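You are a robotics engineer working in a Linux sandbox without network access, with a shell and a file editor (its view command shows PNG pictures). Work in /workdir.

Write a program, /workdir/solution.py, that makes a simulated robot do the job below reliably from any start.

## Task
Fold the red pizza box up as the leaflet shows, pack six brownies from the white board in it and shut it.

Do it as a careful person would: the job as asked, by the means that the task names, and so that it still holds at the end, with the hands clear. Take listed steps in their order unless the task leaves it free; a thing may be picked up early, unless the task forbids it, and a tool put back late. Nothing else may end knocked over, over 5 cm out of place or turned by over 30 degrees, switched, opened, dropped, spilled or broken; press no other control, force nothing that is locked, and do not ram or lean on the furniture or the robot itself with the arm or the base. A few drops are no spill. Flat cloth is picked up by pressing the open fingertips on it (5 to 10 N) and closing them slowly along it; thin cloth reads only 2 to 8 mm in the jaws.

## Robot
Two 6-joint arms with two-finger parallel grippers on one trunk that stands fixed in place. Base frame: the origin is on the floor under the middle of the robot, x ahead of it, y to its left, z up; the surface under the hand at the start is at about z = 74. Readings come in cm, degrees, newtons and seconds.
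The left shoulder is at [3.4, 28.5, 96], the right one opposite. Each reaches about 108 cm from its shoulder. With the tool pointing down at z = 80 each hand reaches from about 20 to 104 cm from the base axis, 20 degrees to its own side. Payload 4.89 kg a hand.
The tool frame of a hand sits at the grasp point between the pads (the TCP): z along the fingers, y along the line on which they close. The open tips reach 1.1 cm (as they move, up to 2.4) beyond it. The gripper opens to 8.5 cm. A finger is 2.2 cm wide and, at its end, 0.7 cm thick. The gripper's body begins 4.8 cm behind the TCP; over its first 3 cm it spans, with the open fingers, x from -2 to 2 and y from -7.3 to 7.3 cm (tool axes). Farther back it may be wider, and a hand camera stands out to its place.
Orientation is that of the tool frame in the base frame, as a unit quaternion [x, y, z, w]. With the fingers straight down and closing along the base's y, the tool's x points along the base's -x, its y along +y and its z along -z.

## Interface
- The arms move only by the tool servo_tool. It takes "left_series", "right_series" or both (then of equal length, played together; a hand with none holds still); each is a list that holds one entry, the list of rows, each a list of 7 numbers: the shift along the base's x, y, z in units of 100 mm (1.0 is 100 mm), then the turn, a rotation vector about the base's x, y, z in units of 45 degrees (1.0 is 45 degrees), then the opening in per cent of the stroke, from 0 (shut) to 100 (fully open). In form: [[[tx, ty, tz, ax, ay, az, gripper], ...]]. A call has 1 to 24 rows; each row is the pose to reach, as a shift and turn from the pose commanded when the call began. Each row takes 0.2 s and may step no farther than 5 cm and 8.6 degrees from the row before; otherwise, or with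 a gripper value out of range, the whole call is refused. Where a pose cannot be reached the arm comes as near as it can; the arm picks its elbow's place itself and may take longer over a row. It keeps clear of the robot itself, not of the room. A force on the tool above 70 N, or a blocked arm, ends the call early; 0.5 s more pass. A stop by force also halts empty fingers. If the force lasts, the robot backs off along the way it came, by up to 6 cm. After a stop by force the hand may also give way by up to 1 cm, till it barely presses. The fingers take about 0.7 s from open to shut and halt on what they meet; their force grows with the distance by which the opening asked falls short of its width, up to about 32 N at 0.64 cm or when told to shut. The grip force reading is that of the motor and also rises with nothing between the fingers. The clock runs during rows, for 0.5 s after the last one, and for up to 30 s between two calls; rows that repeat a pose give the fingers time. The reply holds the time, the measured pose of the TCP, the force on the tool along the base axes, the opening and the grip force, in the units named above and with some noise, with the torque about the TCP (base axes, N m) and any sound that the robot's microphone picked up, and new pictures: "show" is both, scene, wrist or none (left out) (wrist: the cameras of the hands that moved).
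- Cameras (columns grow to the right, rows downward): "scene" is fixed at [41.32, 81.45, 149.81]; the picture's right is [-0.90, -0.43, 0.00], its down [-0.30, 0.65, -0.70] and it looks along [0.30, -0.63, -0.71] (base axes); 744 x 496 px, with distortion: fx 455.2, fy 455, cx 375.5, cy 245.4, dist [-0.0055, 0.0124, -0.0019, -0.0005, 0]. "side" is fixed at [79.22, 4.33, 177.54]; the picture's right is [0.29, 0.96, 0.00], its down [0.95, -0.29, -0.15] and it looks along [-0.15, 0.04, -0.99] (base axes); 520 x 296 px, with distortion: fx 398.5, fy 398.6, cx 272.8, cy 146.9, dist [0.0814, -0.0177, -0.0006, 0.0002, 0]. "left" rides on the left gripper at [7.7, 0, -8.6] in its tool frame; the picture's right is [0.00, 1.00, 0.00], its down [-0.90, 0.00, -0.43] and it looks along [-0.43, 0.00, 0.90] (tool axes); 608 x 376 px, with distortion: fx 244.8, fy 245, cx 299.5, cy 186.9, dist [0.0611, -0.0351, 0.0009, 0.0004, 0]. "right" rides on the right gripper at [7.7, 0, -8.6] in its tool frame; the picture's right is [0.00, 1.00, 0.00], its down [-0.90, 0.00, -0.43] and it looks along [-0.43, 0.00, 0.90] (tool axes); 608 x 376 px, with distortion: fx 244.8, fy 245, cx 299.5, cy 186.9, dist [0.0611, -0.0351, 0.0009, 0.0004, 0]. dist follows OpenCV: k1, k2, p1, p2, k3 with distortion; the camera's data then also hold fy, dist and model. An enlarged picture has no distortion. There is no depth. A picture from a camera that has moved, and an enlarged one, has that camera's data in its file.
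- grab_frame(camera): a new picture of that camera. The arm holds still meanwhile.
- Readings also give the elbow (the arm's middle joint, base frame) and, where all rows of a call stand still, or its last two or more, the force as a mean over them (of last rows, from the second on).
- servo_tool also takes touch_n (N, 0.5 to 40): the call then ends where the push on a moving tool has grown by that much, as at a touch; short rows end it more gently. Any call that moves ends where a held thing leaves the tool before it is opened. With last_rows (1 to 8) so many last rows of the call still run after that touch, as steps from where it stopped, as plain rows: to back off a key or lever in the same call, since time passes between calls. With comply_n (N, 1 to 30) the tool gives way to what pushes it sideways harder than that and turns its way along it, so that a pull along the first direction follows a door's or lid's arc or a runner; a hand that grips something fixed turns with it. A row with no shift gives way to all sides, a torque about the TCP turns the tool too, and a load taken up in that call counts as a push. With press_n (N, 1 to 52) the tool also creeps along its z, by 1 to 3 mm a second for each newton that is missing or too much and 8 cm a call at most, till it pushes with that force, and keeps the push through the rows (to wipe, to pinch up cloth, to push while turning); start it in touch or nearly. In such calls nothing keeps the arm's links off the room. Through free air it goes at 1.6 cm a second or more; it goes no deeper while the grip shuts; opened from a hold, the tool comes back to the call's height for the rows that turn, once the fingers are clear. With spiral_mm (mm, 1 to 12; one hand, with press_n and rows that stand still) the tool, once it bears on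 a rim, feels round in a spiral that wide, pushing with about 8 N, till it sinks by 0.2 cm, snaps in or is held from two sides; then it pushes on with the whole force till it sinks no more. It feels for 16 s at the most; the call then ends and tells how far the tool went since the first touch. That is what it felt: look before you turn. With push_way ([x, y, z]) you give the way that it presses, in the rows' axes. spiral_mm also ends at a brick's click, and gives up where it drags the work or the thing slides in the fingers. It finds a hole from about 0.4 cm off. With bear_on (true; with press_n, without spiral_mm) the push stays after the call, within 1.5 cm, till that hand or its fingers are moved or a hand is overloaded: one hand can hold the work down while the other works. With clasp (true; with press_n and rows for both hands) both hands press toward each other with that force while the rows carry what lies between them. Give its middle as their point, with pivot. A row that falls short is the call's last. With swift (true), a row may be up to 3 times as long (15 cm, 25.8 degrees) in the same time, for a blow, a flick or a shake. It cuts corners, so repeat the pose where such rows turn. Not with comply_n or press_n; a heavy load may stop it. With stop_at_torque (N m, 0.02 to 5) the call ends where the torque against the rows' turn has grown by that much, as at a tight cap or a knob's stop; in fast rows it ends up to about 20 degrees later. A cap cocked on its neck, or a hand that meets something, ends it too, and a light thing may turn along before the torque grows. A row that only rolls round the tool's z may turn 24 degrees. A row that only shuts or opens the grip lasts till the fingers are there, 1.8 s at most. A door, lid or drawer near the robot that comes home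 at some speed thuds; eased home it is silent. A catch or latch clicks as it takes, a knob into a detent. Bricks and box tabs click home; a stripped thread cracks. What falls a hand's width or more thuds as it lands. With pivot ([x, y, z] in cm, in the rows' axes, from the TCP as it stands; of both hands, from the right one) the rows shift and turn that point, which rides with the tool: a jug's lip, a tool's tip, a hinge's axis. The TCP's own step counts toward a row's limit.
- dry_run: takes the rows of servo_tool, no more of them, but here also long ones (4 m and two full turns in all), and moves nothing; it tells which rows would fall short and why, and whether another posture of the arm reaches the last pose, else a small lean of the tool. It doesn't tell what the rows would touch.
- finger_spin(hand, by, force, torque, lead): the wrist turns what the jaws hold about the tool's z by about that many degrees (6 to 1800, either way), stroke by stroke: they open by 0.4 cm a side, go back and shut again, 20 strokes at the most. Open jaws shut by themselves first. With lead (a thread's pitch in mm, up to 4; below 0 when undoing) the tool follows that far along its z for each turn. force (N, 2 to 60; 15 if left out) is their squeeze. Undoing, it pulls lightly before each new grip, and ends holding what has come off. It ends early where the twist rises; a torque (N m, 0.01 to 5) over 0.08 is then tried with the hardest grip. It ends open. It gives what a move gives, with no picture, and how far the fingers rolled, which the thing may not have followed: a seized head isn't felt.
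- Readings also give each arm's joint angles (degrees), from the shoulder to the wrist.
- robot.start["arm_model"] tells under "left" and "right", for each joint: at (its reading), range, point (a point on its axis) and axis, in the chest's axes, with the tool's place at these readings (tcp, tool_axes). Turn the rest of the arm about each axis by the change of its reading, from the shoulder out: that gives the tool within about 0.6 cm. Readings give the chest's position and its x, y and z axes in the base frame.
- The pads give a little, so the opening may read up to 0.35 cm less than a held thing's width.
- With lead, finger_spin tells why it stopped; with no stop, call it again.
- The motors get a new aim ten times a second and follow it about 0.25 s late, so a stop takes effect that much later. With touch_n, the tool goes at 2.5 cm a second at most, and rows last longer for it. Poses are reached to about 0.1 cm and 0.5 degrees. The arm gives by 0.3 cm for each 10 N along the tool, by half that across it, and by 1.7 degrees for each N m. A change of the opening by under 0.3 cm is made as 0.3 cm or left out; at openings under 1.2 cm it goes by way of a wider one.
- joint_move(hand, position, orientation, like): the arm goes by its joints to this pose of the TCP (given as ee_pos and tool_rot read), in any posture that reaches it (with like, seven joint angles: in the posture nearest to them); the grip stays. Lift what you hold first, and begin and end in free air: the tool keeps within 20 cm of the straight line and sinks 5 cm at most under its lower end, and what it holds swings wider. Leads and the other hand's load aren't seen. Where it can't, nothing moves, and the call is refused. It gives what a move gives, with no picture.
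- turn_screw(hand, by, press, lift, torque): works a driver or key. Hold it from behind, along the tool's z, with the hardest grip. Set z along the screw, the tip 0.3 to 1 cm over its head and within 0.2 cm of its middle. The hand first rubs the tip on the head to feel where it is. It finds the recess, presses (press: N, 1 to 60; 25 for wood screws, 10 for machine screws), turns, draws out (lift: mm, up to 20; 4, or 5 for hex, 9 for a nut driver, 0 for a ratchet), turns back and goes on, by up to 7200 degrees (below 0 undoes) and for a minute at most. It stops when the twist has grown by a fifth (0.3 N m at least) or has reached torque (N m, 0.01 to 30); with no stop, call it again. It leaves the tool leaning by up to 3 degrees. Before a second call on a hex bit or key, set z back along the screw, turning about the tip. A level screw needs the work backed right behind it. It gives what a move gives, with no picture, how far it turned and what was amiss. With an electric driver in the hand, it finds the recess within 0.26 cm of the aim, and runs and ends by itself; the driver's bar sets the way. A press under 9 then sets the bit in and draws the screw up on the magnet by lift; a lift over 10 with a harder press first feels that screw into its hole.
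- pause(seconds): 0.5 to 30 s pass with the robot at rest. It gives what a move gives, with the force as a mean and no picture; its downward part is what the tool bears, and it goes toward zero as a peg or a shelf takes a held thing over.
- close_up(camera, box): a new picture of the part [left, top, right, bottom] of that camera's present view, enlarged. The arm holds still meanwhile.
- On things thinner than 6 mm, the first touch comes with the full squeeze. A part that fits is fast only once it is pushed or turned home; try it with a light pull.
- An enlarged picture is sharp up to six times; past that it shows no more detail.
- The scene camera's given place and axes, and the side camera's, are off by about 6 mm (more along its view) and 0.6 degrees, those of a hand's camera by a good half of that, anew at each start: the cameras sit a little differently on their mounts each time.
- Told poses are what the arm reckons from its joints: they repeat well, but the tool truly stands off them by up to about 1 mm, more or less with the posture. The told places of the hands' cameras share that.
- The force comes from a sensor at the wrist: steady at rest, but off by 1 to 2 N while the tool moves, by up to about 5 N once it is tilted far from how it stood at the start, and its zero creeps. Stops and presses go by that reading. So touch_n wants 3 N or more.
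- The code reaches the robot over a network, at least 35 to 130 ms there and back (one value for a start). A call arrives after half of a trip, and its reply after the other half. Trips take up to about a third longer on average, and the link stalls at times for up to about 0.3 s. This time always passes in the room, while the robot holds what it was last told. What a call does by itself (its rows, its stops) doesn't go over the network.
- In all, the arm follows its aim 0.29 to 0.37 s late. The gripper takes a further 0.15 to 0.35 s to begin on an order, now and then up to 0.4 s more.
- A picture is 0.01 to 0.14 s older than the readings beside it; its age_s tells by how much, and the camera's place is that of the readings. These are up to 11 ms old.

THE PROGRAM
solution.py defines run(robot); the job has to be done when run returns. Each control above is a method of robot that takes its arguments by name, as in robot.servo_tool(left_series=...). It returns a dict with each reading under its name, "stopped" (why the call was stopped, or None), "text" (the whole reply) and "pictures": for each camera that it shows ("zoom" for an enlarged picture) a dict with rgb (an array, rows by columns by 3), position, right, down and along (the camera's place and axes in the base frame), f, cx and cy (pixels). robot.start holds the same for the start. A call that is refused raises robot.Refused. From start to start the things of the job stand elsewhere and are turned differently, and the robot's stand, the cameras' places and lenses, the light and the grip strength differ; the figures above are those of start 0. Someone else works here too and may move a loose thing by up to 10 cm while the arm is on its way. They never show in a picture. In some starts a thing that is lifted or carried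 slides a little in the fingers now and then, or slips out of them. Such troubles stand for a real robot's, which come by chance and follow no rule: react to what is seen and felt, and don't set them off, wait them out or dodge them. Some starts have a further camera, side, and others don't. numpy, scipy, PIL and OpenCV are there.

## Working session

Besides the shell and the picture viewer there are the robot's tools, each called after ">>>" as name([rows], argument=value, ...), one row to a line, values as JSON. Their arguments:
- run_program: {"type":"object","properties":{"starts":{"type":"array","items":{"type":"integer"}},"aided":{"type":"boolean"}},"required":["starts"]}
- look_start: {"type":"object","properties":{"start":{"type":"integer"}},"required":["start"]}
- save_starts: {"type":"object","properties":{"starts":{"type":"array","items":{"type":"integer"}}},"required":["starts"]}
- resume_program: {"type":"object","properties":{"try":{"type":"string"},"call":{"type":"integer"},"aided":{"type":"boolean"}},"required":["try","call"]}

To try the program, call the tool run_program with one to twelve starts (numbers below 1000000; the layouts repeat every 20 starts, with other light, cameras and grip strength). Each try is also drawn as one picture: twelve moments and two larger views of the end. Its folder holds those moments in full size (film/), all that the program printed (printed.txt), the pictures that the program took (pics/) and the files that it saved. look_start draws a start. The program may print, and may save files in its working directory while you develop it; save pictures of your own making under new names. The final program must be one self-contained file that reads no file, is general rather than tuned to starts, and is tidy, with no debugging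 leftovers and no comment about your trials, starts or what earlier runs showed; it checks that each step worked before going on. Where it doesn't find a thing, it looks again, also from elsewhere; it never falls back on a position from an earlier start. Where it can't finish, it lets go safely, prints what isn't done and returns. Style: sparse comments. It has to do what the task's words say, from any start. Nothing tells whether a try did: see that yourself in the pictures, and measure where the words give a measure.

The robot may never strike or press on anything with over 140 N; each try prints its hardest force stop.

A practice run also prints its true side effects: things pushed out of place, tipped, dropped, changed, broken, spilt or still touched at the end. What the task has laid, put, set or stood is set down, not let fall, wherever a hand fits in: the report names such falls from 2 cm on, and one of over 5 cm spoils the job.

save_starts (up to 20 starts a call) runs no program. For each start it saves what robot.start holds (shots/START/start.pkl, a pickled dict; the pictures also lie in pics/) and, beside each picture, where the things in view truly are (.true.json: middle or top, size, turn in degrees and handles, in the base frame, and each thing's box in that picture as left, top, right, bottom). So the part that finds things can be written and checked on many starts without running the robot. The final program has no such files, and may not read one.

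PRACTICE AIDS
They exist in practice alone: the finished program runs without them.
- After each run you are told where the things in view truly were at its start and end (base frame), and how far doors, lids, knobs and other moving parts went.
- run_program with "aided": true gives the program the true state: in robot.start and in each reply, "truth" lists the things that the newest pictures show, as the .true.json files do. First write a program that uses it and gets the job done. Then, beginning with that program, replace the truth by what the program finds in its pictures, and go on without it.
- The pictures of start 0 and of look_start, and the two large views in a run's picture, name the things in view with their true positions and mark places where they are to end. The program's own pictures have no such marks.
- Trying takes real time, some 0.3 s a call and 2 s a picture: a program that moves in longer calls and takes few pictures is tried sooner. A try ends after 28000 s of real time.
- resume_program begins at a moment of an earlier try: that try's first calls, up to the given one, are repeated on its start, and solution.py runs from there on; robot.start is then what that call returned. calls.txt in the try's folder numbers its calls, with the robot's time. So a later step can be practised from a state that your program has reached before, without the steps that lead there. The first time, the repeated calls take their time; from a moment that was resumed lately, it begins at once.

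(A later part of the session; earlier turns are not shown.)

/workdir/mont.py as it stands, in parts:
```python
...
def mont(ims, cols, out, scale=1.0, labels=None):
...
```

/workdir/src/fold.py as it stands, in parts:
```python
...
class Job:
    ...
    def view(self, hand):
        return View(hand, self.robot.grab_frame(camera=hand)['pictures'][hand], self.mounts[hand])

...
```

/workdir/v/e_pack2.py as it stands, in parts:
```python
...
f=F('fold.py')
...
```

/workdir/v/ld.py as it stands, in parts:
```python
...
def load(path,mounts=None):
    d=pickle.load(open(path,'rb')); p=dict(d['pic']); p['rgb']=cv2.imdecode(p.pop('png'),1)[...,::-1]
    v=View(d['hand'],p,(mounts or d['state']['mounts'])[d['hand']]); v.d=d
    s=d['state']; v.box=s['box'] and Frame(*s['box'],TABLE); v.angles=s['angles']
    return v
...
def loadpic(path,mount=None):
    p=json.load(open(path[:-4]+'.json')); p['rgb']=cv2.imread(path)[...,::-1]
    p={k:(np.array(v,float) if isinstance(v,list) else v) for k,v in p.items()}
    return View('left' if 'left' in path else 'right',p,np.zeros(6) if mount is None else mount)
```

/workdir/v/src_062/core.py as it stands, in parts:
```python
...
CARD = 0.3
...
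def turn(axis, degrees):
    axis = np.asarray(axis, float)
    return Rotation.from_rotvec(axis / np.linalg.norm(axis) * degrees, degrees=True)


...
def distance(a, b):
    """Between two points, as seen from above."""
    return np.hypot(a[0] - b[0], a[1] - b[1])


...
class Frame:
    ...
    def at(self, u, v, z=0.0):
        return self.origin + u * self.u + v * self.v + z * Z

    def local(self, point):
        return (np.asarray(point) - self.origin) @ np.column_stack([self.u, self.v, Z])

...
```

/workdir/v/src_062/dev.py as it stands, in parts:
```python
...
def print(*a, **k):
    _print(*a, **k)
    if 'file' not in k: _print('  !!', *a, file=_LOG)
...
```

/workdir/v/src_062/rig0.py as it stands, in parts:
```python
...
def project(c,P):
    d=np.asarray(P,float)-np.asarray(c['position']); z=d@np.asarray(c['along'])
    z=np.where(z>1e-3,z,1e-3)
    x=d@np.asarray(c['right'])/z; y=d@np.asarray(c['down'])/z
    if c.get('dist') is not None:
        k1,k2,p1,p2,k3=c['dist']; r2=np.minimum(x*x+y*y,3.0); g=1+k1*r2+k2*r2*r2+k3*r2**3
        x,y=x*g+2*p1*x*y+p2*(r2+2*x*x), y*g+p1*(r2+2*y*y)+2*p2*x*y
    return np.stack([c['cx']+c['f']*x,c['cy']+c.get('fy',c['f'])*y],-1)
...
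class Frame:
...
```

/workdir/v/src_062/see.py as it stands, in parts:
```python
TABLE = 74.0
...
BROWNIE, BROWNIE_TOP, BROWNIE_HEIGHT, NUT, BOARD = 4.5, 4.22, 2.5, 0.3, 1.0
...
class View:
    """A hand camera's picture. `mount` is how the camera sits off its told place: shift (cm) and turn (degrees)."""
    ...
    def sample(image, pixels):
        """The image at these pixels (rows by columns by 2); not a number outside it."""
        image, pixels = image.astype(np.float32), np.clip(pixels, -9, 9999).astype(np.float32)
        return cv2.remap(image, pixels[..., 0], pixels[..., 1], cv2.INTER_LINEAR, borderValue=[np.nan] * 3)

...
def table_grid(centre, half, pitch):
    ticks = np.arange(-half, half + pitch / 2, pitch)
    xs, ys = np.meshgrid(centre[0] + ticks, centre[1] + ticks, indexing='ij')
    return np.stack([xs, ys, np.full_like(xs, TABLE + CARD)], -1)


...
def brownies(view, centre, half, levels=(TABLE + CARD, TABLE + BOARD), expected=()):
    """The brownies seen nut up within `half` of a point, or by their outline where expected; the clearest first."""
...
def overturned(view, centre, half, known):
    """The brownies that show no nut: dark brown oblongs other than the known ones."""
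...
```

```bash
cd /workdir && cat src/core.py src/dev.py src/tap.py src/p1.py b.sh mont.py; ls runs/062_start209/pics | tail -70 | tr '\n' ' '
```

```text
"""Folds the red pizza box as its leaflet shows, packs six brownies in it and shuts it. Units: cm, degrees, newtons."""
import itertools
import re
from collections import namedtuple

import cv2
import numpy as np
from scipy.spatial.transform import Rotation

X, Y, Z = np.eye(3)
HANDS = ('left', 'right')
STROKE = 8.5
PAD = 0.68          # thickness of a finger's end
CARD = 0.3


class Failed(Exception):
    pass


class Slipped(Failed):
    pass


def turn(axis, degrees):
    axis = np.asarray(axis, float)
    return Rotation.from_rotvec(axis / np.linalg.norm(axis) * degrees, degrees=True)


def cosd(a):
    return np.cos(np.radians(a))


def sind(a):
    return np.sin(np.radians(a))


def distance(a, b):
    """Between two points, as seen from above."""
    return np.hypot(a[0] - b[0], a[1] - b[1])


def upright(closing, toward=None, lean=0.0):
    """Fingers down, closing along a level direction, the hand leaning toward another."""
    q = Rotation.from_matrix(np.column_stack([np.cross(closing, -Z), closing, -Z]))
    return turn(np.cross(Z, toward), lean) * q if lean else q


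def tip_reach(opening):
    """How far the fingertips stand beyond the TCP."""
    return np.sqrt(5.7 ** 2 - (opening / 2 - 0.55) ** 2) - 3.28


def pose(point, q, opening=0.0, side=0.0):
    """The pose that puts the fingertips' end, `side` cm along the closing line, at a point."""
    return np.asarray(point) - q.apply([0, side, tip_reach(opening)]), q, opening


def steps(start, end, step=4.5, angle=8.2):
    (p0, q0, _), (p1, q1, opening) = start, end
    swing = (q1 * q0.inv()).as_rotvec(degrees=True)
    n = int(max(np.linalg.norm(p1 - p0) / step, np.linalg.norm(swing) / angle)) + 1
    return [(p0 + (p1 - p0) * k / n, Rotation.from_rotvec(swing * k / n, degrees=True) * q0, opening)
            for k in range(1, n + 1)]


class Arms:
    """Absolute poses (position, rotation, opening) on top of the robot's relative rows."""

    def __init__(self, robot):
        self.robot, self.reading = robot, robot.start
        self.aim = {h: (*self.unloaded(h), min(self.opening(h), STROKE)) for h in HANDS}
        self.unsure = set(HANDS)
        self.carrying, self.clicks = False, 0

    def measured(self, hand):
        return (np.array(self.reading[hand + '_ee_pos'], float),
                Rotation.from_quat(self.reading[hand + '_tool_rot']))

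    def unloaded(self, hand):
        """The pose that the arm is told: the measured one less what it gives under its load."""
        (p, q), force = self.measured(hand), self.force(hand)
        if np.linalg.norm(force) < 4:
            return p, q
        along = q.apply(Z)
        twist = Rotation.from_rotvec(-1.7 * np.array(self.reading[hand + '_torque']), degrees=True)
        return p - 0.015 * (force + (force @ along) * along), twist * q

    def opening(self, hand):
        return self.reading[hand + '_opening']

    def force(self, hand):
        return np.array(self.reading[hand + '_force'], float)

    def tip(self, hand, side=0.0):
        p, q = self.measured(hand)
        return p + q.apply([0, side, tip_reach(self.aim[hand][2])])

    def route(self, hand, poses, step=4.5):
        rows, last = [], self.aim[hand]
        for target in poses:
            rows += steps(last, target, step)
            last = target
        return rows

    def play(self, paths, **options):
        """Runs rows for one hand or both; tells whether a touch ended them."""
        while paths:
            done, series, ends = min(24, max(map(len, paths.values()))), {}, {}
            for hand, rows in paths.items():
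                part = [rows[min(k, len(rows) - 1)] for k in range(done)]
                p0, q0, _ = self.aim[hand]
                series[hand + '_series'] = [[
                    [*map(float, (p - p0) / 10), *map(float, (q * q0.inv()).as_rotvec(degrees=True) / 45),
                     float(np.clip(opening / STROKE * 100, 0, 100))] for p, q, opening in part]]
                ends[hand] = part[-1]
            self.reading = self.robot.servo_tool(**series, **options)
            self.clicks += sum(line.count('click') for line in self.reading['text'].splitlines() if 'heard' in line)
            stopped = self.reading['stopped']
            self.aim.update(ends)
            if stopped or 'press_n' in options:
                self.unsure.update(HANDS if stopped else ends)
            self.catch_up(ends)
            if stopped and 'left the tool' in stopped:
                if self.carrying:
                    raise Slipped(stopped)
                # empty fingers that slide off the card are reported like this too
                row = re.search(r'row (\d+)', stopped)
                done = int(row.group(1)) - 1 if row else 0
            elif stopped and 'touch_n' in options:
                return True
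            elif stopped:
                raise Failed(stopped)
            if done >= max(map(len, paths.values())):
                break
            paths = {hand: self.route(hand, rows[min(done, len(rows) - 1):]) for hand, rows in paths.items()}
        return False

    def catch_up(self, moved):
        """Takes over where the arms are really told to be, after a stop, a press or a pose out of reach."""
        for hand in HANDS:
            free = np.linalg.norm(self.force(hand)) < 4
            short = hand in moved and free and np.linalg.norm(self.measured(hand)[0] - self.aim[hand][0]) > 0.45
            if short and hand not in self.unsure:
                self.wait(0.5)
                short = np.linalg.norm(self.measured(hand)[0] - self.aim[hand][0]) > 0.45
                note('SHORT' if short else 'late', hand, self.reading['time'], self.measured(hand)[0] - self.aim[hand][0], self.aim[hand][0])
            if short or hand in self.unsure:
                self.aim[hand] = (*self.unloaded(hand), self.aim[hand][2])
            if free:
                self.unsure.discard(hand)

    def together(self, *stations):
        """Both hands go through these pairs of poses, in step."""
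        paths, last = {hand: [] for hand in HANDS}, self.aim
        for station in stations:
            parts = {hand: steps(last[hand], station[hand]) for hand in HANDS}
            count = max(map(len, parts.values()))
            for hand in HANDS:
                paths[hand] += parts[hand] + parts[hand][-1:] * (count - len(parts[hand]))
            last = station
        self.play(paths)

    def grip(self, hand, opening):
        self.play({hand: [(*self.aim[hand][:2], opening)]})

    def press(self, hand, newtons, rows, **options):
        self.play({hand: [self.aim[hand]] * rows}, press_n=newtons, push_way=[0, 0, -1], **options)

    def move(self, hand, *poses, step=4.5, **options):
        return self.play({hand: self.route(hand, poses, step)}, **options)

    def shifted(self, hand, by):
        p, q, opening = self.aim[hand]
        return p + by, q, opening

    def wait(self, seconds):
        self.reading = self.robot.pause(seconds=seconds)


class Frame:
    """The box: origin under the middle of its floor, u across it, v toward the lid."""

    def __init__(self, x, y, yaw, z):
        self.origin, self.yaw = np.array([x, y, z], float), yaw
        self.u, self.v = turn(Z, yaw).apply([X, Y])

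    def at(self, u, v, z=0.0):
        return self.origin + u * self.u + v * self.v + z * Z

    def local(self, point):
        return (np.asarray(point) - self.origin) @ np.column_stack([self.u, self.v, Z])

    def apart(self, other):
        """How far the corners of the floor lie from those of another frame, at most."""
        return max(np.linalg.norm(self.at(u, v) - other.at(u, v)) for u in (-10, 10) for v in (-10, 10))


import os, pickle, time, traceback
np.set_printoptions(precision=2, suppress=True, linewidth=200)
_LOG = open('log.txt', 'w', buffering=1)
START = int(re.search(r'start(\d+)', os.getcwd()).group(1))
_NAMES = {'left side': 'near wall', 'right side': 'far wall', 'left front ear': 'near front ear', 'right front ear': 'far front ear', 'left back ear': 'near back ear', 'right back ear': 'far back ear', 'front wall': 'front', 'wall top': 'top', 'inner wall': 'inner', 'back wall': 'back', 'lid': 'lid', 'left lid wing': 'near wing', 'right lid wing': 'far wing', 'lid flap': 'flap'}
def _abbr(n): return ''.join(w[0] for w in n.split()).upper() + ('g' if 'wing' in n else '') if ' ' in n else n
def note(*a): print('   ', *[np.round(x, 2) if isinstance(x, (float, np.ndarray)) else x for x in a], file=_LOG)
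_print = print
def print(*a, **k):
    _print(*a, **k)
    if 'file' not in k: _print('  !!', *a, file=_LOG)
def _proj(c, P):
    d = np.asarray(P, float) - c['position']; z = max(d @ c['along'], 1e-3)
    return c['cx'] + c['f'] * (d @ c['right']) / z, c['cy'] + c['f'] * (d @ c['down']) / z
def _true(truth):
    T = {t['name']: t for t in truth or []}
    return T.get('red pizza box'), {_NAMES[k[14:]]: t['now'] for k, t in T.items() if k.startswith('red') and k[14:] in _NAMES and 'now' in t}
_Job = Job
class Job(_Job):
    snaps, cam, half, nview = True, 'scene', 17, 0
    def log(self, tag, hand):
        a = self.arms; b = self.box; r = a.reading; M = np.column_stack([b.u, b.v, Z])
        extra = [l[:100] for l in r['text'].split('\n')[1:] if 'heard' in l]
        print(f"{r['time']:.0f} {tag} {hand[0]} tip={b.local(a.tip(hand))} F={np.round(a.force(hand) @ M,1)} op={a.opening(hand)} gf={r[hand+'_finger_force']} oF={np.round(a.force(HANDS[hand=='left']) @ M,0)}", (r['stopped'] or '')[:60], *extra, file=_LOG)
    def view(self, hand):
        r = self.robot.grab_frame(camera=hand); p = r['pictures'][hand]; self.nview += 1
        v = View(hand, p, self.mounts[hand]); v.truth, v.n = r.get('truth'), self.nview
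        q = dict(p); q['png'] = cv2.imencode('.png', q.pop('rgb')[..., ::-1])[1]
        state = dict(box=self.box and (*self.box.origin[:2], self.box.yaw), angles=self.angles, fixed=self.fixed, mounts=self.mounts, edge=self.edge, board=self.board, board_reach=self.board_reach, holder=self.holder, vacated=self.vacated, filled=self.filled)
        pickle.dump(dict(hand=hand, pic=q, truth=v.truth, state=state, time=self.arms.reading['time'], aim={h: (a[0], a[1].as_quat(), a[2]) for h, a in self.arms.aim.items()}), open(f'view{self.nview:03d}.pkl', 'wb'))
        return v
    def compare(self, view, m, creases):
        b, ta = _true(view.truth)
        err = '' if b is None else f"err={m.box.origin[:2] - b['centre'][:2]} {m.box.yaw - b['yaw']:.1f}"
        ang = ' '.join(f"{_abbr(n)}={m.angles[n]:.0f}/{ta.get(n, float('nan')):.0f}" for n in CREASES if n in creases or abs(m.angles[n] - ta.get(n, m.angles[n])) > 5)
        print(f"{self.arms.reading['time']:.0f} look#{view.n} {view.hand[0]} {m.box.origin[:2]} {m.box.yaw:.1f} q={m.agreeing}/{m.expected}={m.agreeing / max(1, m.expected):.2f} d={m.doubt:.2f} {err} {ang}", file=_LOG)
    def snap(self, tag, P):
        if not self.snaps: return
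        if not hasattr(self, 'cams'): self.cams = self.robot.start.get('pictures', {}).get(self.cam) or self.robot.grab_frame(camera=self.cam)['pictures'][self.cam]; self.nsnap = 0
        c = self.cams; u, v = _proj(c, P); w = self.half * c['f'] / np.linalg.norm(P - c['position'])
        H, W = c['rgb'].shape[:2]; h = w * H / W; u = np.clip(u, w, W - w); v = np.clip(v, h, H - h)
        r = self.robot.close_up(camera=self.cam, box=[int(max(0, u - w)), int(max(0, v - h)), int(min(W, u + w)), int(min(H, v + h))])
        self.nsnap += 1
        cv2.imwrite(f"s{self.nsnap:02d}_{tag.replace(' ', '_')}.jpg", r['pictures']['zoom']['rgb'][..., ::-1])
        b, ta = _true(r.get('truth'))
        print(f"    [{self.nsnap}] {tag}:", ' '.join(f'{_abbr(n)}={a:.0f}' for n, a in ta.items() if n not in self.fixed), b and (b['centre'], b['yaw'], b['tilt']), file=_LOG)
    def stand_back(self):
        super().stand_back()
        if self.box: self.snap('end', self.box.at(0, 0, 3))

def resumed(robot, path):
    if 'left_ee_pos' not in robot.start:
        robot.start.update({k: v for k, v in robot.pause(seconds=0.5).items() if k != 'pictures'})
    job = Job(robot); d = pickle.load(open(path, 'rb')); s = d['state']
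    job.__dict__.update(s); job.box = Frame(*s['box'], TABLE)
    for h in HANDS: job.arms.aim[h] = (*job.arms.aim[h][:2], d['aim'][h][2])
    return job
_run = run
def run(robot):
    try: (globals().get('main') or _run)(robot)
    except Exception: print(traceback.format_exc()); raise
import inspect
def main(robot):
    job = Job(robot); job.snaps = False
    servo = robot.servo_tool
    class Tap:
        def __getattr__(self, n): return getattr(robot, n)
        def servo_tool(self, **k):
            r = servo(**k); b = job.box
            who = [f'{f.function}:{f.lineno}' for f in inspect.stack()[1:5] if f.function not in ('play', 'move', 'together', 'grip', 'press')][0]
            if b is not None:
                M = np.column_stack([b.u, b.v, Z])
                s = ' '.join(f"{h[0]} p={b.local(r[h+'_ee_pos']).round(1)} F={(np.array(r[h+'_force']) @ M).round(0)}" for h in HANDS)
                print(f"      T {r['time']:.1f} {who} n={max(len(v[0]) for n, v in k.items() if 'series' in n)} {[n[0] for n in k if 'series' in n]} {s}", (r['stopped'] or '')[:70], file=_LOG)
            if r['stopped'] and 'limit' in r['stopped']:
                print(r['text'], file=_LOG)
                pickle.dump(dict(k=k, aim={h: (a[0], a[1].as_quat(), a[2]) for h, a in job.arms.aim.items()}, r={n: v for n, v in r.items() if n != 'pictures'}), open(f"stop{r['time']:.0f}.pkl", 'wb'))
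                for c in ('scene', 'left', 'right'):
                    cv2.imwrite(f"stop{r['time']:.0f}_{c}.jpg", robot.grab_frame(camera=c)['pictures'][c]['rgb'][..., ::-1])
                job.snaps = True; job.half = 30; job.snap('stop', b.at(0, 0, 8)); job.snaps = False
            return r
    job.arms.robot = Tap()
    job.survey(); job.calibrate(); job.fold_walls()
    if START % 20 == 18:
        job.fold_ears(); job.raise_front(); job.latch_front()
    job.stand_back()
def main(robot):
    job = resumed(robot, '/workdir/runs/060_start118/view024.pkl'); a = job.arms
    job.box = Frame(46.38, 29.28, 0.5, TABLE); job.half = 12; job.holder = None
    d = pickle.load(open('/workdir/runs/060_start118/stop208.pkl', 'rb'))
    for h in HANDS: a.aim[h] = (d['aim'][h][0], Rotation.from_quat(d['aim'][h][1]), d['aim'][h][2])
    a.unsure = set()
    p, q, o = a.aim['left']
    for k, row in enumerate(d['k']['left_series'][0]):
        try:
            a.play({'left': [(p + 10 * np.array(row[:3]), q, o)]})
        except Failed as e:
            print(e); break
        job.log(f'row{k}', 'left'); note(a.reading['left_torque'], a.reading['right_torque'], job.box.local(a.tip('right')))
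        if k in (0, 2, 4, 6):
            job.snap(f'row{k}', job.box.at(0, -8, 4))
            cv2.imwrite(f'l{k}.jpg', robot.grab_frame(camera='left')['pictures']['left']['rgb'][..., ::-1])
#!/bin/bash
cd /workdir; cat src/core.py $(ls src/see.py 2>/dev/null) src/fold.py $(ls src/fold2.py 2>/dev/null) src/dev.py src/$1.py > solution.py; python3 -m py_compile solution.py; date
import sys, cv2, numpy as np
def mont(ims, cols, out, scale=1.0, labels=None):
    ims=[cv2.resize(i,None,fx=scale,fy=scale,interpolation=cv2.INTER_AREA if scale<1 else cv2.INTER_CUBIC) if scale!=1 else i.copy() for i in ims]
    h=max(i.shape[0] for i in ims); w=max(i.shape[1] for i in ims)
    rows=(len(ims)+cols-1)//cols
    M=np.zeros((rows*h,cols*w,3),np.uint8)
    for k,i in enumerate(ims):
        if i.ndim==2: i=cv2.cvtColor(i,cv2.COLOR_GRAY2BGR)
        if labels: cv2.putText(i,str(labels[k]),(4,16),cv2.FONT_HERSHEY_SIMPLEX,0.55,(0,0,0),3); cv2.putText(i,str(labels[k]),(4,16),cv2.FONT_HERSHEY_SIMPLEX,0.55,(0,255,255),1)
        M[(k//cols)*h:(k//cols)*h+i.shape[0],(k%cols)*w:(k%cols)*w+i.shape[1]]=i
    cv2.imwrite(out,M)
if __name__=='__main__':
    out=sys.argv[1]; cols=int(sys.argv[2]); sc=float(sys.argv[3]); fs=sys.argv[4:]
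    mont([cv2.imread(f) for f in fs],cols,out,sc,[f.split('/')[-1][:-4] if 'shots' not in f else f.split('/')[1] for f in fs])
340_right.json 340_right.png 343_right.json 343_right.png 347_right.json 347_right.png 349_right.json 349_right.png 351_right.json 351_right.png 353_right.json 353_right.png 358_right.json 358_right.png 360_right.json 360_right.png 362_right.json 362_right.png 365_right.json 365_right.png 369_right.json 369_right.png 371_right.json 371_right.png 373_right.json 373_right.png 375_right.json 375_right.png 380_right.json 380_right.png 382_right.json 382_right.png 384_right.json 384_right.png 386_right.json 386_right.png 388_right.json 388_right.png 396_right.json 396_right.png 398_right.json 398_right.png 400_right.json 400_right.png 405_right.json 405_right.png 407_right.json 407_right.png 411_right.json 411_right.png 414_right.json 414_right.png 416_right.json 416_right.png 421_right.json 421_right.png 423_right.json 423_right.png 427_right.json 427_right.png 429_right.json 429_right.png 431_right.json 431_right.png 433_right.json 433_right.png 435_right.json 435_right.png 437_right.json 437_right.png 
```

```bash
cd /workdir && python3 - <<'E'
import glob,cv2
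from mont import mont
fs=sorted(glob.glob('runs/062_start209/pics/*_right.png'))[-24:]
mont([cv2.imread(f) for f in fs],4,'/tmp/m209.png',0.75,[f.split('/')[-1][:3] for f in fs])
fs=[sorted(glob.glob(f'runs/062_start{s}/film/*'))[-1] for s in range(200,210)]
print(fs)
mont([cv2.imread(f) for f in fs],4,'/tmp/ends.png',0.6,[f.split('/')[1][-3:] for f in fs])
E
```

```text
['runs/062_start200/film/11_613s.png', 'runs/062_start201/film/11_604s.png', 'runs/062_start202/film/11_561s.png', 'runs/062_start203/film/11_605s.png', 'runs/062_start204/film/11_582s.png', 'runs/062_start205/film/11_564s.png', 'runs/062_start206/film/11_576s.png', 'runs/062_start207/film/11_578s.png', 'runs/062_start208/film/11_593s.png', 'runs/062_start209/film/11_619s.png']
```

View /tmp/m209.png

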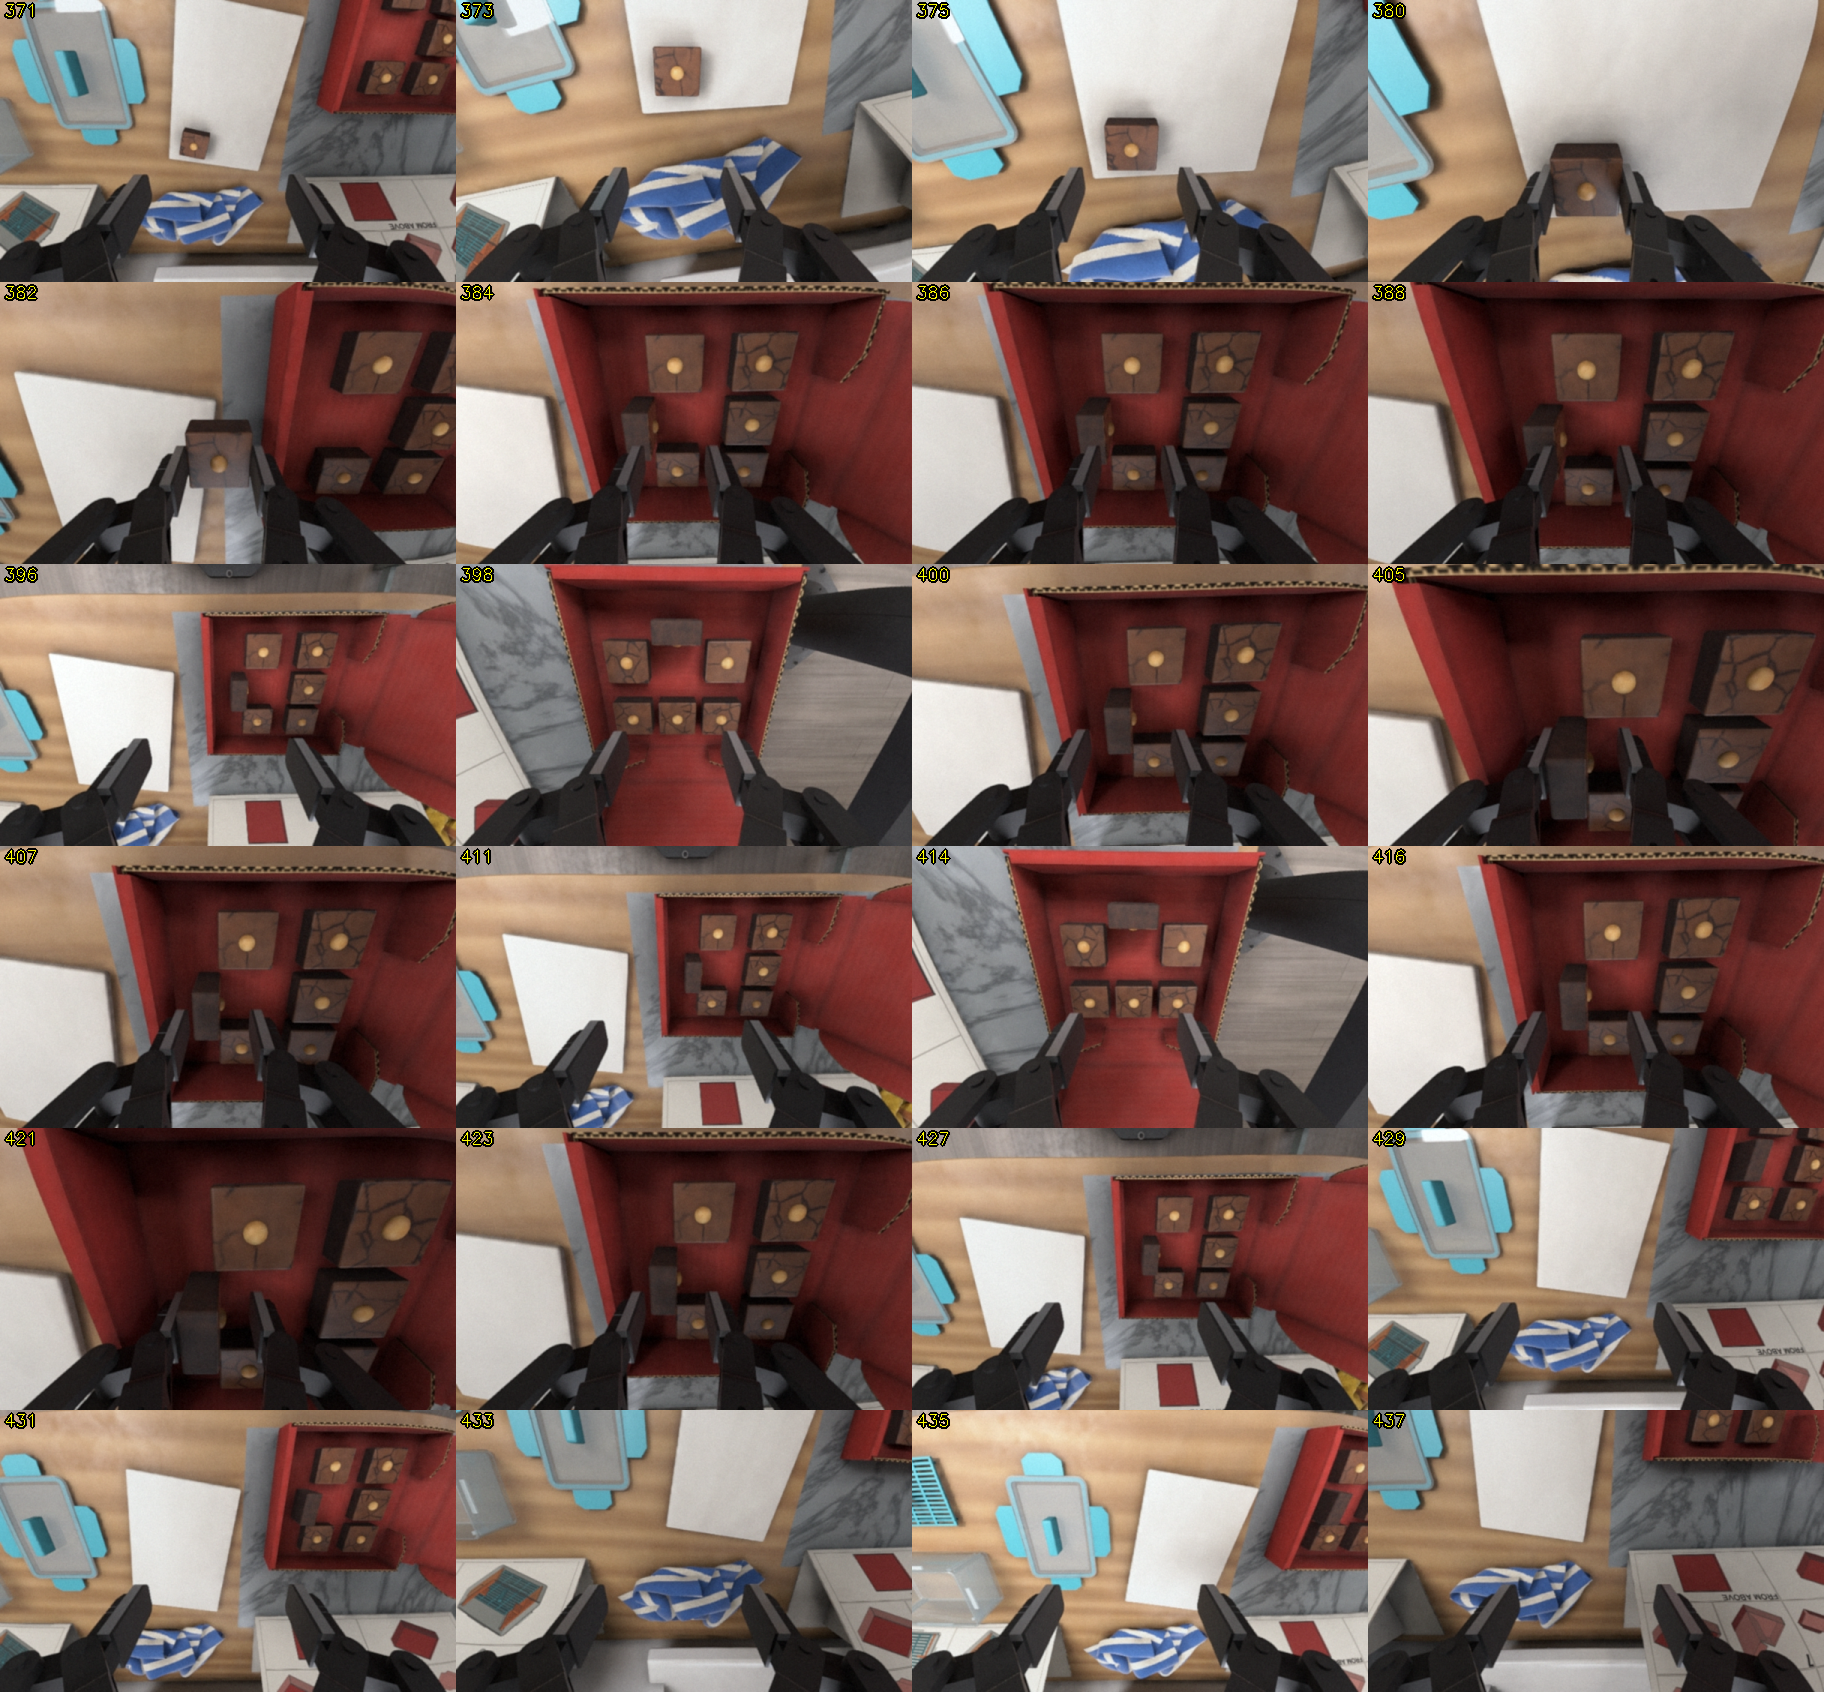

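View /tmp/ends.png

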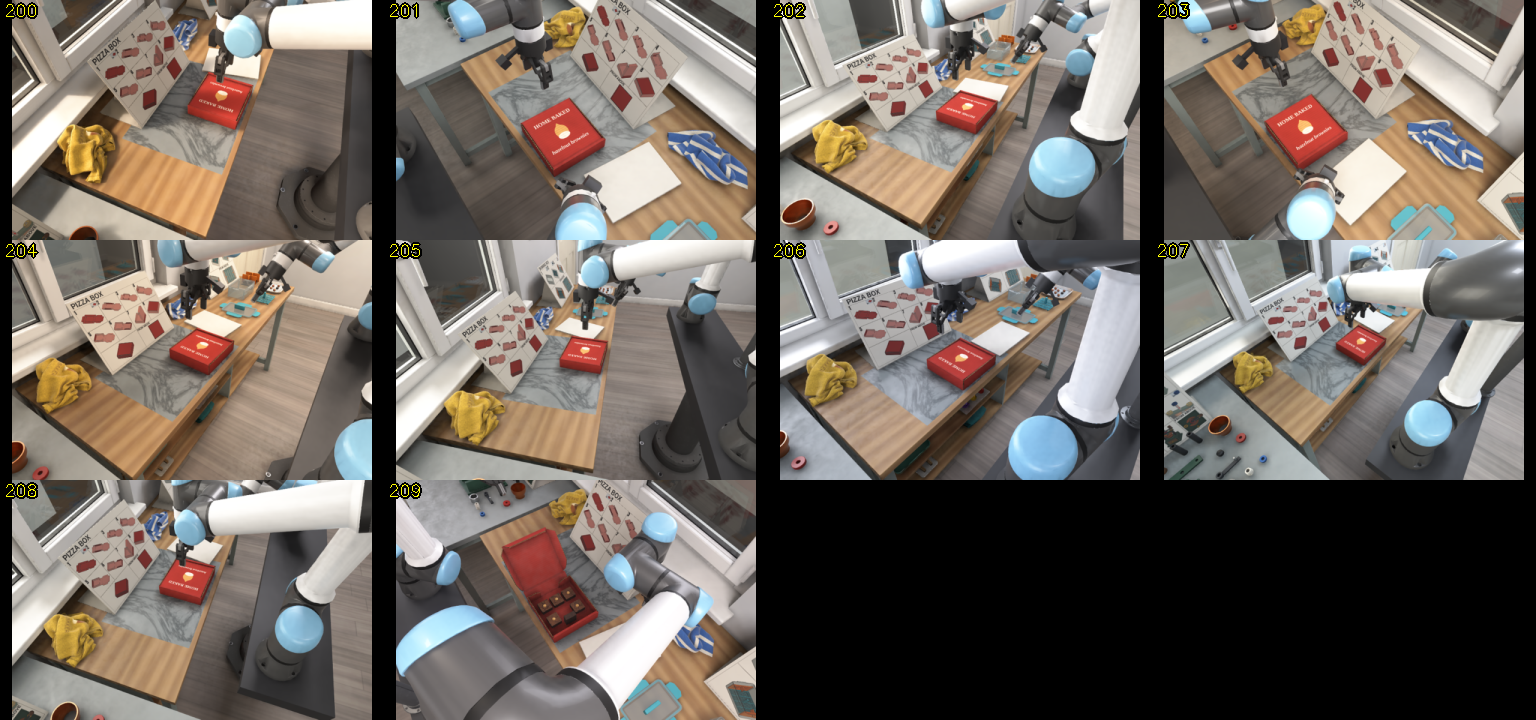

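```bash
cd /workdir && cat v/ld.py && cat runs/062_start209/pics/398_right.json | head -40 && ./b.sh m0 && cat > /tmp/r209.py <<'E'
import sys; sys.path.insert(0,'/workdir/v')
from ld import *
box=Frame(47.1,4.5,0,TABLE)
for n in (384,386,388,396,398,400,405,411,414,416,421,427):
    v=loadpic(f'/workdir/runs/062_start209/pics/{n}_right.png')
    if not isinstance(v,View): v=View('right',v,np.zeros(6))
    seen=brownies(v,box.origin,11,[TABLE+CARD])
    seen2=brownies(v,box.at(0,-5.4),13)
    ov=overturned(v,box.origin,11,seen)
    ov2=overturned(v,box.at(0,-5.4),7,seen2)
    f=lambda bs:[(b.face,round(float(b.score),2),box.local(b.foot).round(1).tolist(),round(float(b.yaw))) for b in bs if abs(box.local(b.foot)[0])<3 and box.local(b.foot)[1]<1]
    print(n,box.local(v.eye).round(1),len(seen),f(seen),f(ov),'| hover',f(seen2),f(ov2))
E
python3 /tmp/r209.py
```

```text
import pickle,cv2,numpy as np,glob,sys
G={"note":lambda *a:print("   ",*a)}
exec(open('/workdir/src/core.py').read()+open('/workdir/src/see.py').read()+open('/workdir/src/fold.py').read(),G)
globals().update({k:v for k,v in G.items() if not k.startswith('__')})
np.set_printoptions(precision=2,suppress=True,linewidth=200)
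def load(path,mounts=None):
    d=pickle.load(open(path,'rb')); p=dict(d['pic']); p['rgb']=cv2.imdecode(p.pop('png'),1)[...,::-1]
    v=View(d['hand'],p,(mounts or d['state']['mounts'])[d['hand']]); v.d=d
    s=d['state']; v.box=s['box'] and Frame(*s['box'],TABLE); v.angles=s['angles']
    return v
import json
def loadpic(path,mount=None):
    p=json.load(open(path[:-4]+'.json')); p['rgb']=cv2.imread(path)[...,::-1]
    p={k:(np.array(v,float) if isinstance(v,list) else v) for k,v in p.items()}
    return View('left' if 'left' in path else 'right',p,np.zeros(6) if mount is None else mount)
{"position": [47.36, -2.66, 96.42], "right": [-1.0, 0.0032, 0.0045], "down": [0.0048, 0.9023, 0.4312], "along": [-0.0027, 0.4313, -0.9023], "f": 244.8, "cx": 299.5, "cy": 186.9, "fy": 245.0, "dist": [0.0611, -0.0351, 0.0009, 0.0004, 0], "model": "radial", "age_s": 0.108}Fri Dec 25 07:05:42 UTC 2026
384 [-7.6 -2.6 18.1] 5 [] [] | hover [] []
386 [-7.5 -2.7 17.5] 5 [] [] | hover [] []
388 [-7.5 -2.7 15.6] 5 [] [] | hover [] []
396 [-9.6 -8.  27.8] 5 [] [('side', 0.78, [0.2, -6.0, 0.3], 90)] | hover [] [('side', 0.77, [0.2, -6.0, 0.3], 90)]
398 [ 0.3 -7.2 22.4] 6 [('top', 0.26, [0.2, -4.8, 0.3], 0)] [] | hover [('top', 0.25, [-0.4, -4.8, 1.0], 0)] []
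400 [-8.5 -4.4 17.6] 5 [] [] | hover [] []
405 [-8.6 -4.5 12.2] 4 [] [] | hover [] []
411 [-9.6 -7.8 27.7] 5 [] [('side', 0.77, [0.2, -6.1, 0.3], 90)] | hover [] [('side', 0.77, [0.2, -6.1, 0.3], 90)]
414 [ 0.3 -7.2 22.5] 6 [('top', 0.25, [0.2, -4.7, 0.3], -2)] [] | hover [] []
416 [-7.8 -4.5 17.7] 5 [] [('side', 0.79, [0.5, -6.4, 0.3], 86)] | hover [] [('side', 0.79, [0.5, -6.4, 0.3], 86)]
421 [-7.9 -4.4 12.2] 4 [] [] | hover [] []
427 [-9.8 -7.8 27.7] 5 [] [('side', 0.76, [0.2, -6.0, 0.3], 90)] | hover [] [('side', 0.76, [0.2, -6.0, 0.3], 90)]
```

```bash
cd /workdir && for d in runs/*; do n=$(ls $d/view*.pkl 2>/dev/null | wc -l); if [ $n -gt 0 ]; then echo -n "$(basename $d):$n "; fi; done; echo; grep -l "side\b" runs/*/log.txt | head -50 | xargs grep -c "over .* \(side\|bottom\)" | grep -v ":0"; cat v/margins.py
```

```text
038_start0:30 038_start1:16 038_start11:14 038_start13:35 038_start14:21 038_start18:14 040_start0:38 040_start1:35 040_start11:34 040_start13:37 040_start14:34 040_start18:37 041_start0:94 041_start1:78 041_start11:33 041_start12:79 041_start13:79 041_start14:33 041_start18:73 041_start2:34 041_start20:88 041_start33:14 041_start7:77 041_start8:89 042_start0:70 042_start11:73 042_start12:3 042_start13:123 042_start14:70 042_start18:3 042_start2:66 042_start3:68 042_start4:69 042_start5:73 042_start6:69 042_start7:3 044_start1:94 044_start10:83 044_start12:78 044_start13:84 044_start15:80 044_start16:79 044_start17:83 044_start18:88 044_start19:93 044_start4:98 044_start8:81 044_start9:81 047_start13:51 048_start20:92 048_start21:91 048_start22:84 048_start23:87 048_start25:84 048_start27:86 048_start31:90 048_start33:87 048_start34:84 048_start36:105 048_start38:87 048_start39:85 050_start36:16 052_start24:87 052_start28:97 052_start29:89 052_start30:90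 052_start32:96 052_start37:86 052_start40:88 052_start42:89 052_start53:85 052_start54:85 052_start56:91 052_start58:84 054_start104:90 054_start105:84 055_start104:4 059_start154:19 059_start156:17 059_start157:16 059_start158:24 060_start118:27 060_start178:24 060_start500018:24 
runs/047_start13/log.txt:3
import re,glob,sys,numpy as np,collections
ds=[d for p in sys.argv[1:] for d in sorted(glob.glob(f'/workdir/runs/{p}_start*'))]
Q=[];A=collections.defaultdict(list);last=[];D=[]
for d in ds:
    L=open(d+'/log.txt').read().split('\n'); looks=[l for l in L if 'look#' in l]
    for l in looks[5:]:
        m=re.search(r'look#(\d+) (\w).*q=(\d+)/(\d+)=([\d.]+) d=([\d.]+)',l); Q.append((float(m.group(5)),int(m.group(3)),d[-12:],m.group(1),m.group(2),l.split()[0])); D.append(float(m.group(6)))
        for k,a,b in re.findall(r'(\w+)=(-?\d+)/(-?\d+|nan)(?= |$)',l): A[k].append((int(a),b,d[-12:]+'#'+m.group(1)))
    last.append(re.search(r'=([\d.]+) d=',looks[-1]).group(1))
Q.sort(); print('lowest q',Q[:14]); print('fewest',sorted(Q,key=lambda q:q[1])[:5]); print('doubt',sorted(D)[-5:]); print('last',sorted(last))
for k,v in A.items():
    v.sort(); print(k,len(v),'est/true',' '.join(f'{a}/{b}' for a,b,_ in v if a>8)[:150],'... max',v[-1][:2])
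```

```bash
cd /workdir && nproc && cat > v/topeval.py <<'E'
import sys; sys.path.insert(0,'/workdir/v')
from ld import *
from multiprocessing import Pool
def redshare(view,b):
    pts=b.foot+BROWNIE_HEIGHT*Z+turn(Z,b.yaw).apply([(x,y,0) for x in np.linspace(-1.7,1.7,7) for y in np.linspace(-1.7,1.7,7)])
    return float(np.nanmean(view.sample(view.red,view.project(pts)[None])))
def blobs(view, centre, half, known):
    r, g, b = (view.rgb / np.percentile(view.rgb, 95, (0, 1))).transpose(2, 0, 1)
    brown = ((g > 0.52 * r) & (g < 0.85 * r) & (b > 0.76 * g) & (g < 0.5)).astype(np.uint8)
    for brownie in known:
        corners = turn(Z, brownie.yaw).apply(list(itertools.product((-2.45, 2.45), (-2.45, 2.45), (-0.5, 2.7))))
        cv2.fillConvexPoly(brown, cv2.convexHull(view.project(brownie.foot + corners).round().astype(np.int32)), 0)
    pitch, found = 0.1, []
    grid = table_grid(centre, half, pitch)
    brown = (view.sample(brown, view.project(grid + 2.7 * Z)) > 0.5).astype(np.uint8)
    brown = cv2.morphologyEx(brown, cv2.MORPH_OPEN, np.ones((5, 5), np.uint8))
    for outline in cv2.findContours(brown.T.copy(), cv2.RETR_EXTERNAL, cv2.CHAIN_APPROX_NONE)[0]:
        middle, sizes, yaw = cv2.minAreaRect(outline)
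        short, long = pitch * np.sort(sizes)
        fill = cv2.contourArea(outline) * pitch ** 2 / max(short * long, 1)
        if short > 1.2 and long>2.5: found.append((round(short,1),round(long,1),round(fill,2),grid[0, 0] + pitch * np.append(middle, 0)))
    return found
def one(f):
    d=pickle.load(open(f,'rb'))
    if d['hand']!='right' or d['state']['angles']['back']<45: return []
    v=load(f); box=v.box; out=[]
    e=box.local(v.eye); op=d['aim']['right'][2]
    kind='floor' if abs(e[2]-27.7)<1 and op>8 else 'hover' if abs(e[2]-22.5)<0.6 and abs(op-6.2)<0.1 else 'board' if op>8 and abs(e[2]-29.7)<1.5 else None
    if not kind: return []
    if kind=='floor': seen=brownies(v,box.origin,11,[TABLE+CARD],[box.at(*s) for s in d['state'].get('filled',())])
    elif kind=='hover': seen=brownies(v,v.eye,13)
    else: seen=brownies(v,v.eye+8*X,28)
    for b in seen: out.append(('top',kind,f,round(float(b.score),2),round(redshare(v,b),2),box.local(b.foot).round(1).tolist(),round(distance(b.foot,v.eye),1)))
    if kind=='floor':
        for s,l,fl,p in blobs(v,box.origin,11,seen):
            q=box.local(p)
            if abs(q[0])<8.65 and abs(q[1])<9.15: out.append(('blob',kind,f,s,l,fl,q.round(1).tolist()))
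    return out
if __name__=='__main__':
    fs=[f for r in ('047','048','050','052','054') for f in sorted(glob.glob(f'/workdir/runs/{r}_start*/view*.pkl'))]
    with Pool(4) as p: R=[x for o in p.map(one,fs,8) for x in o]
    pickle.dump(R,open('/tmp/topeval.pkl','wb'))
    for kind in ('floor','hover','board'):
        T=[r for r in R if r[0]=='top' and r[1]==kind]
        if kind=='hover': T=[r for r in T if r[6]<4]
        print(kind,len(T),'score pct',np.percentile([r[3] for r in T],[0,1,5,50]),'red pct',np.percentile([r[4] for r in T],[50,95,99,100]))
        for r in sorted(T,key=lambda r:r[3])[:5]: print('  low',r[2][14:],r[3:])
        for r in sorted(T,key=lambda r:-r[4])[:6]: print('  red',r[2][14:],r[3:])
    for r in R:
        if r[0]=='blob': print('blob',r[2][14:],r[3:])
E
time python3 v/topeval.py 2>&1 | grep -v Warn | tail -70
```

```text
2
Traceback (most recent call last):
  File "/workdir/v/topeval.py", line 46, in <module>
    print(kind,len(T),'score pct',np.percentile([r[3] for r in T],[0,1,5,50]),'red pct',np.percentile([r[4] for r in T],[50,95,99,100]))
                                  ~~~~~~~~~~~~~^^^^^^^^^^^^^^^^^^^^^^^^^^^^^^
IndexError: index -1 is out of bounds for axis 0 with size 0
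real	0m1.439s
user	0m1.124s
sys	0m0.579s
```

```bash
cd /workdir && python3 - <<'E'
import sys; sys.path.insert(0,'/workdir/v')
from ld import *
for f in sorted(glob.glob('runs/052_start24/view*.pkl'))[34:56]:
    v=load(f); d=v.d
    print(f[-7:],d['hand'],v.box.local(v.eye).round(1),round(d['aim']['right'][2],2),round(d['state']['angles']['back']),round(d['state']['angles']['lid']),len(d['state']['vacated']))
E
```

```text
035.pkl left [-7.8 32.5 29.6] 3.0 0 0 0
036.pkl right [-9.9 -8.2 27.9] 8.5 39 12 0
037.pkl right [-9.8 -8.2 27.9] 8.5 38 15 0
038.pkl right [  1.7 -25.6  30.9] 8.5 37 16 0
039.pkl right [ -0.1 -20.6  22.6] 6.2 37 16 0
040.pkl right [ -6.2 -19.6  17.6] 6.2 37 16 0
041.pkl right [ -6.1 -19.6  12.6] 4.15 37 16 1
042.pkl right [ -7.9 -14.9  17.3] 4.15 37 16 1
043.pkl right [-2.5  3.9 17.4] 4.15 37 16 1
044.pkl right [-2.5  4.  11.9] 4.15 39 15 1
045.pkl right [-10.   -8.4  27.9] 8.5 39 15 1
046.pkl right [  1.7 -25.8  30.8] 8.5 37 16 1
047.pkl right [  7.6 -22.   22.5] 6.2 37 16 1
048.pkl right [  1.6 -21.3  17.5] 6.2 37 16 1
049.pkl right [  1.8 -21.2  12.6] 4.15 37 16 2
050.pkl right [ -7.9 -14.7  17.3] 4.15 37 16 2
051.pkl right [-13.3   4.1  17.4] 4.15 37 16 2
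052.pkl right [-13.3   4.   12. ] 4.15 38 17 2
053.pkl right [-9.9 -8.3 27.8] 8.5 38 17 2
054.pkl right [  1.8 -25.8  30.8] 8.5 37 15 2
055.pkl right [ -1.1 -28.3  22.6] 6.2 37 15 2
056.pkl right [ -7.1 -27.   17.6] 6.2 37 15 2
```

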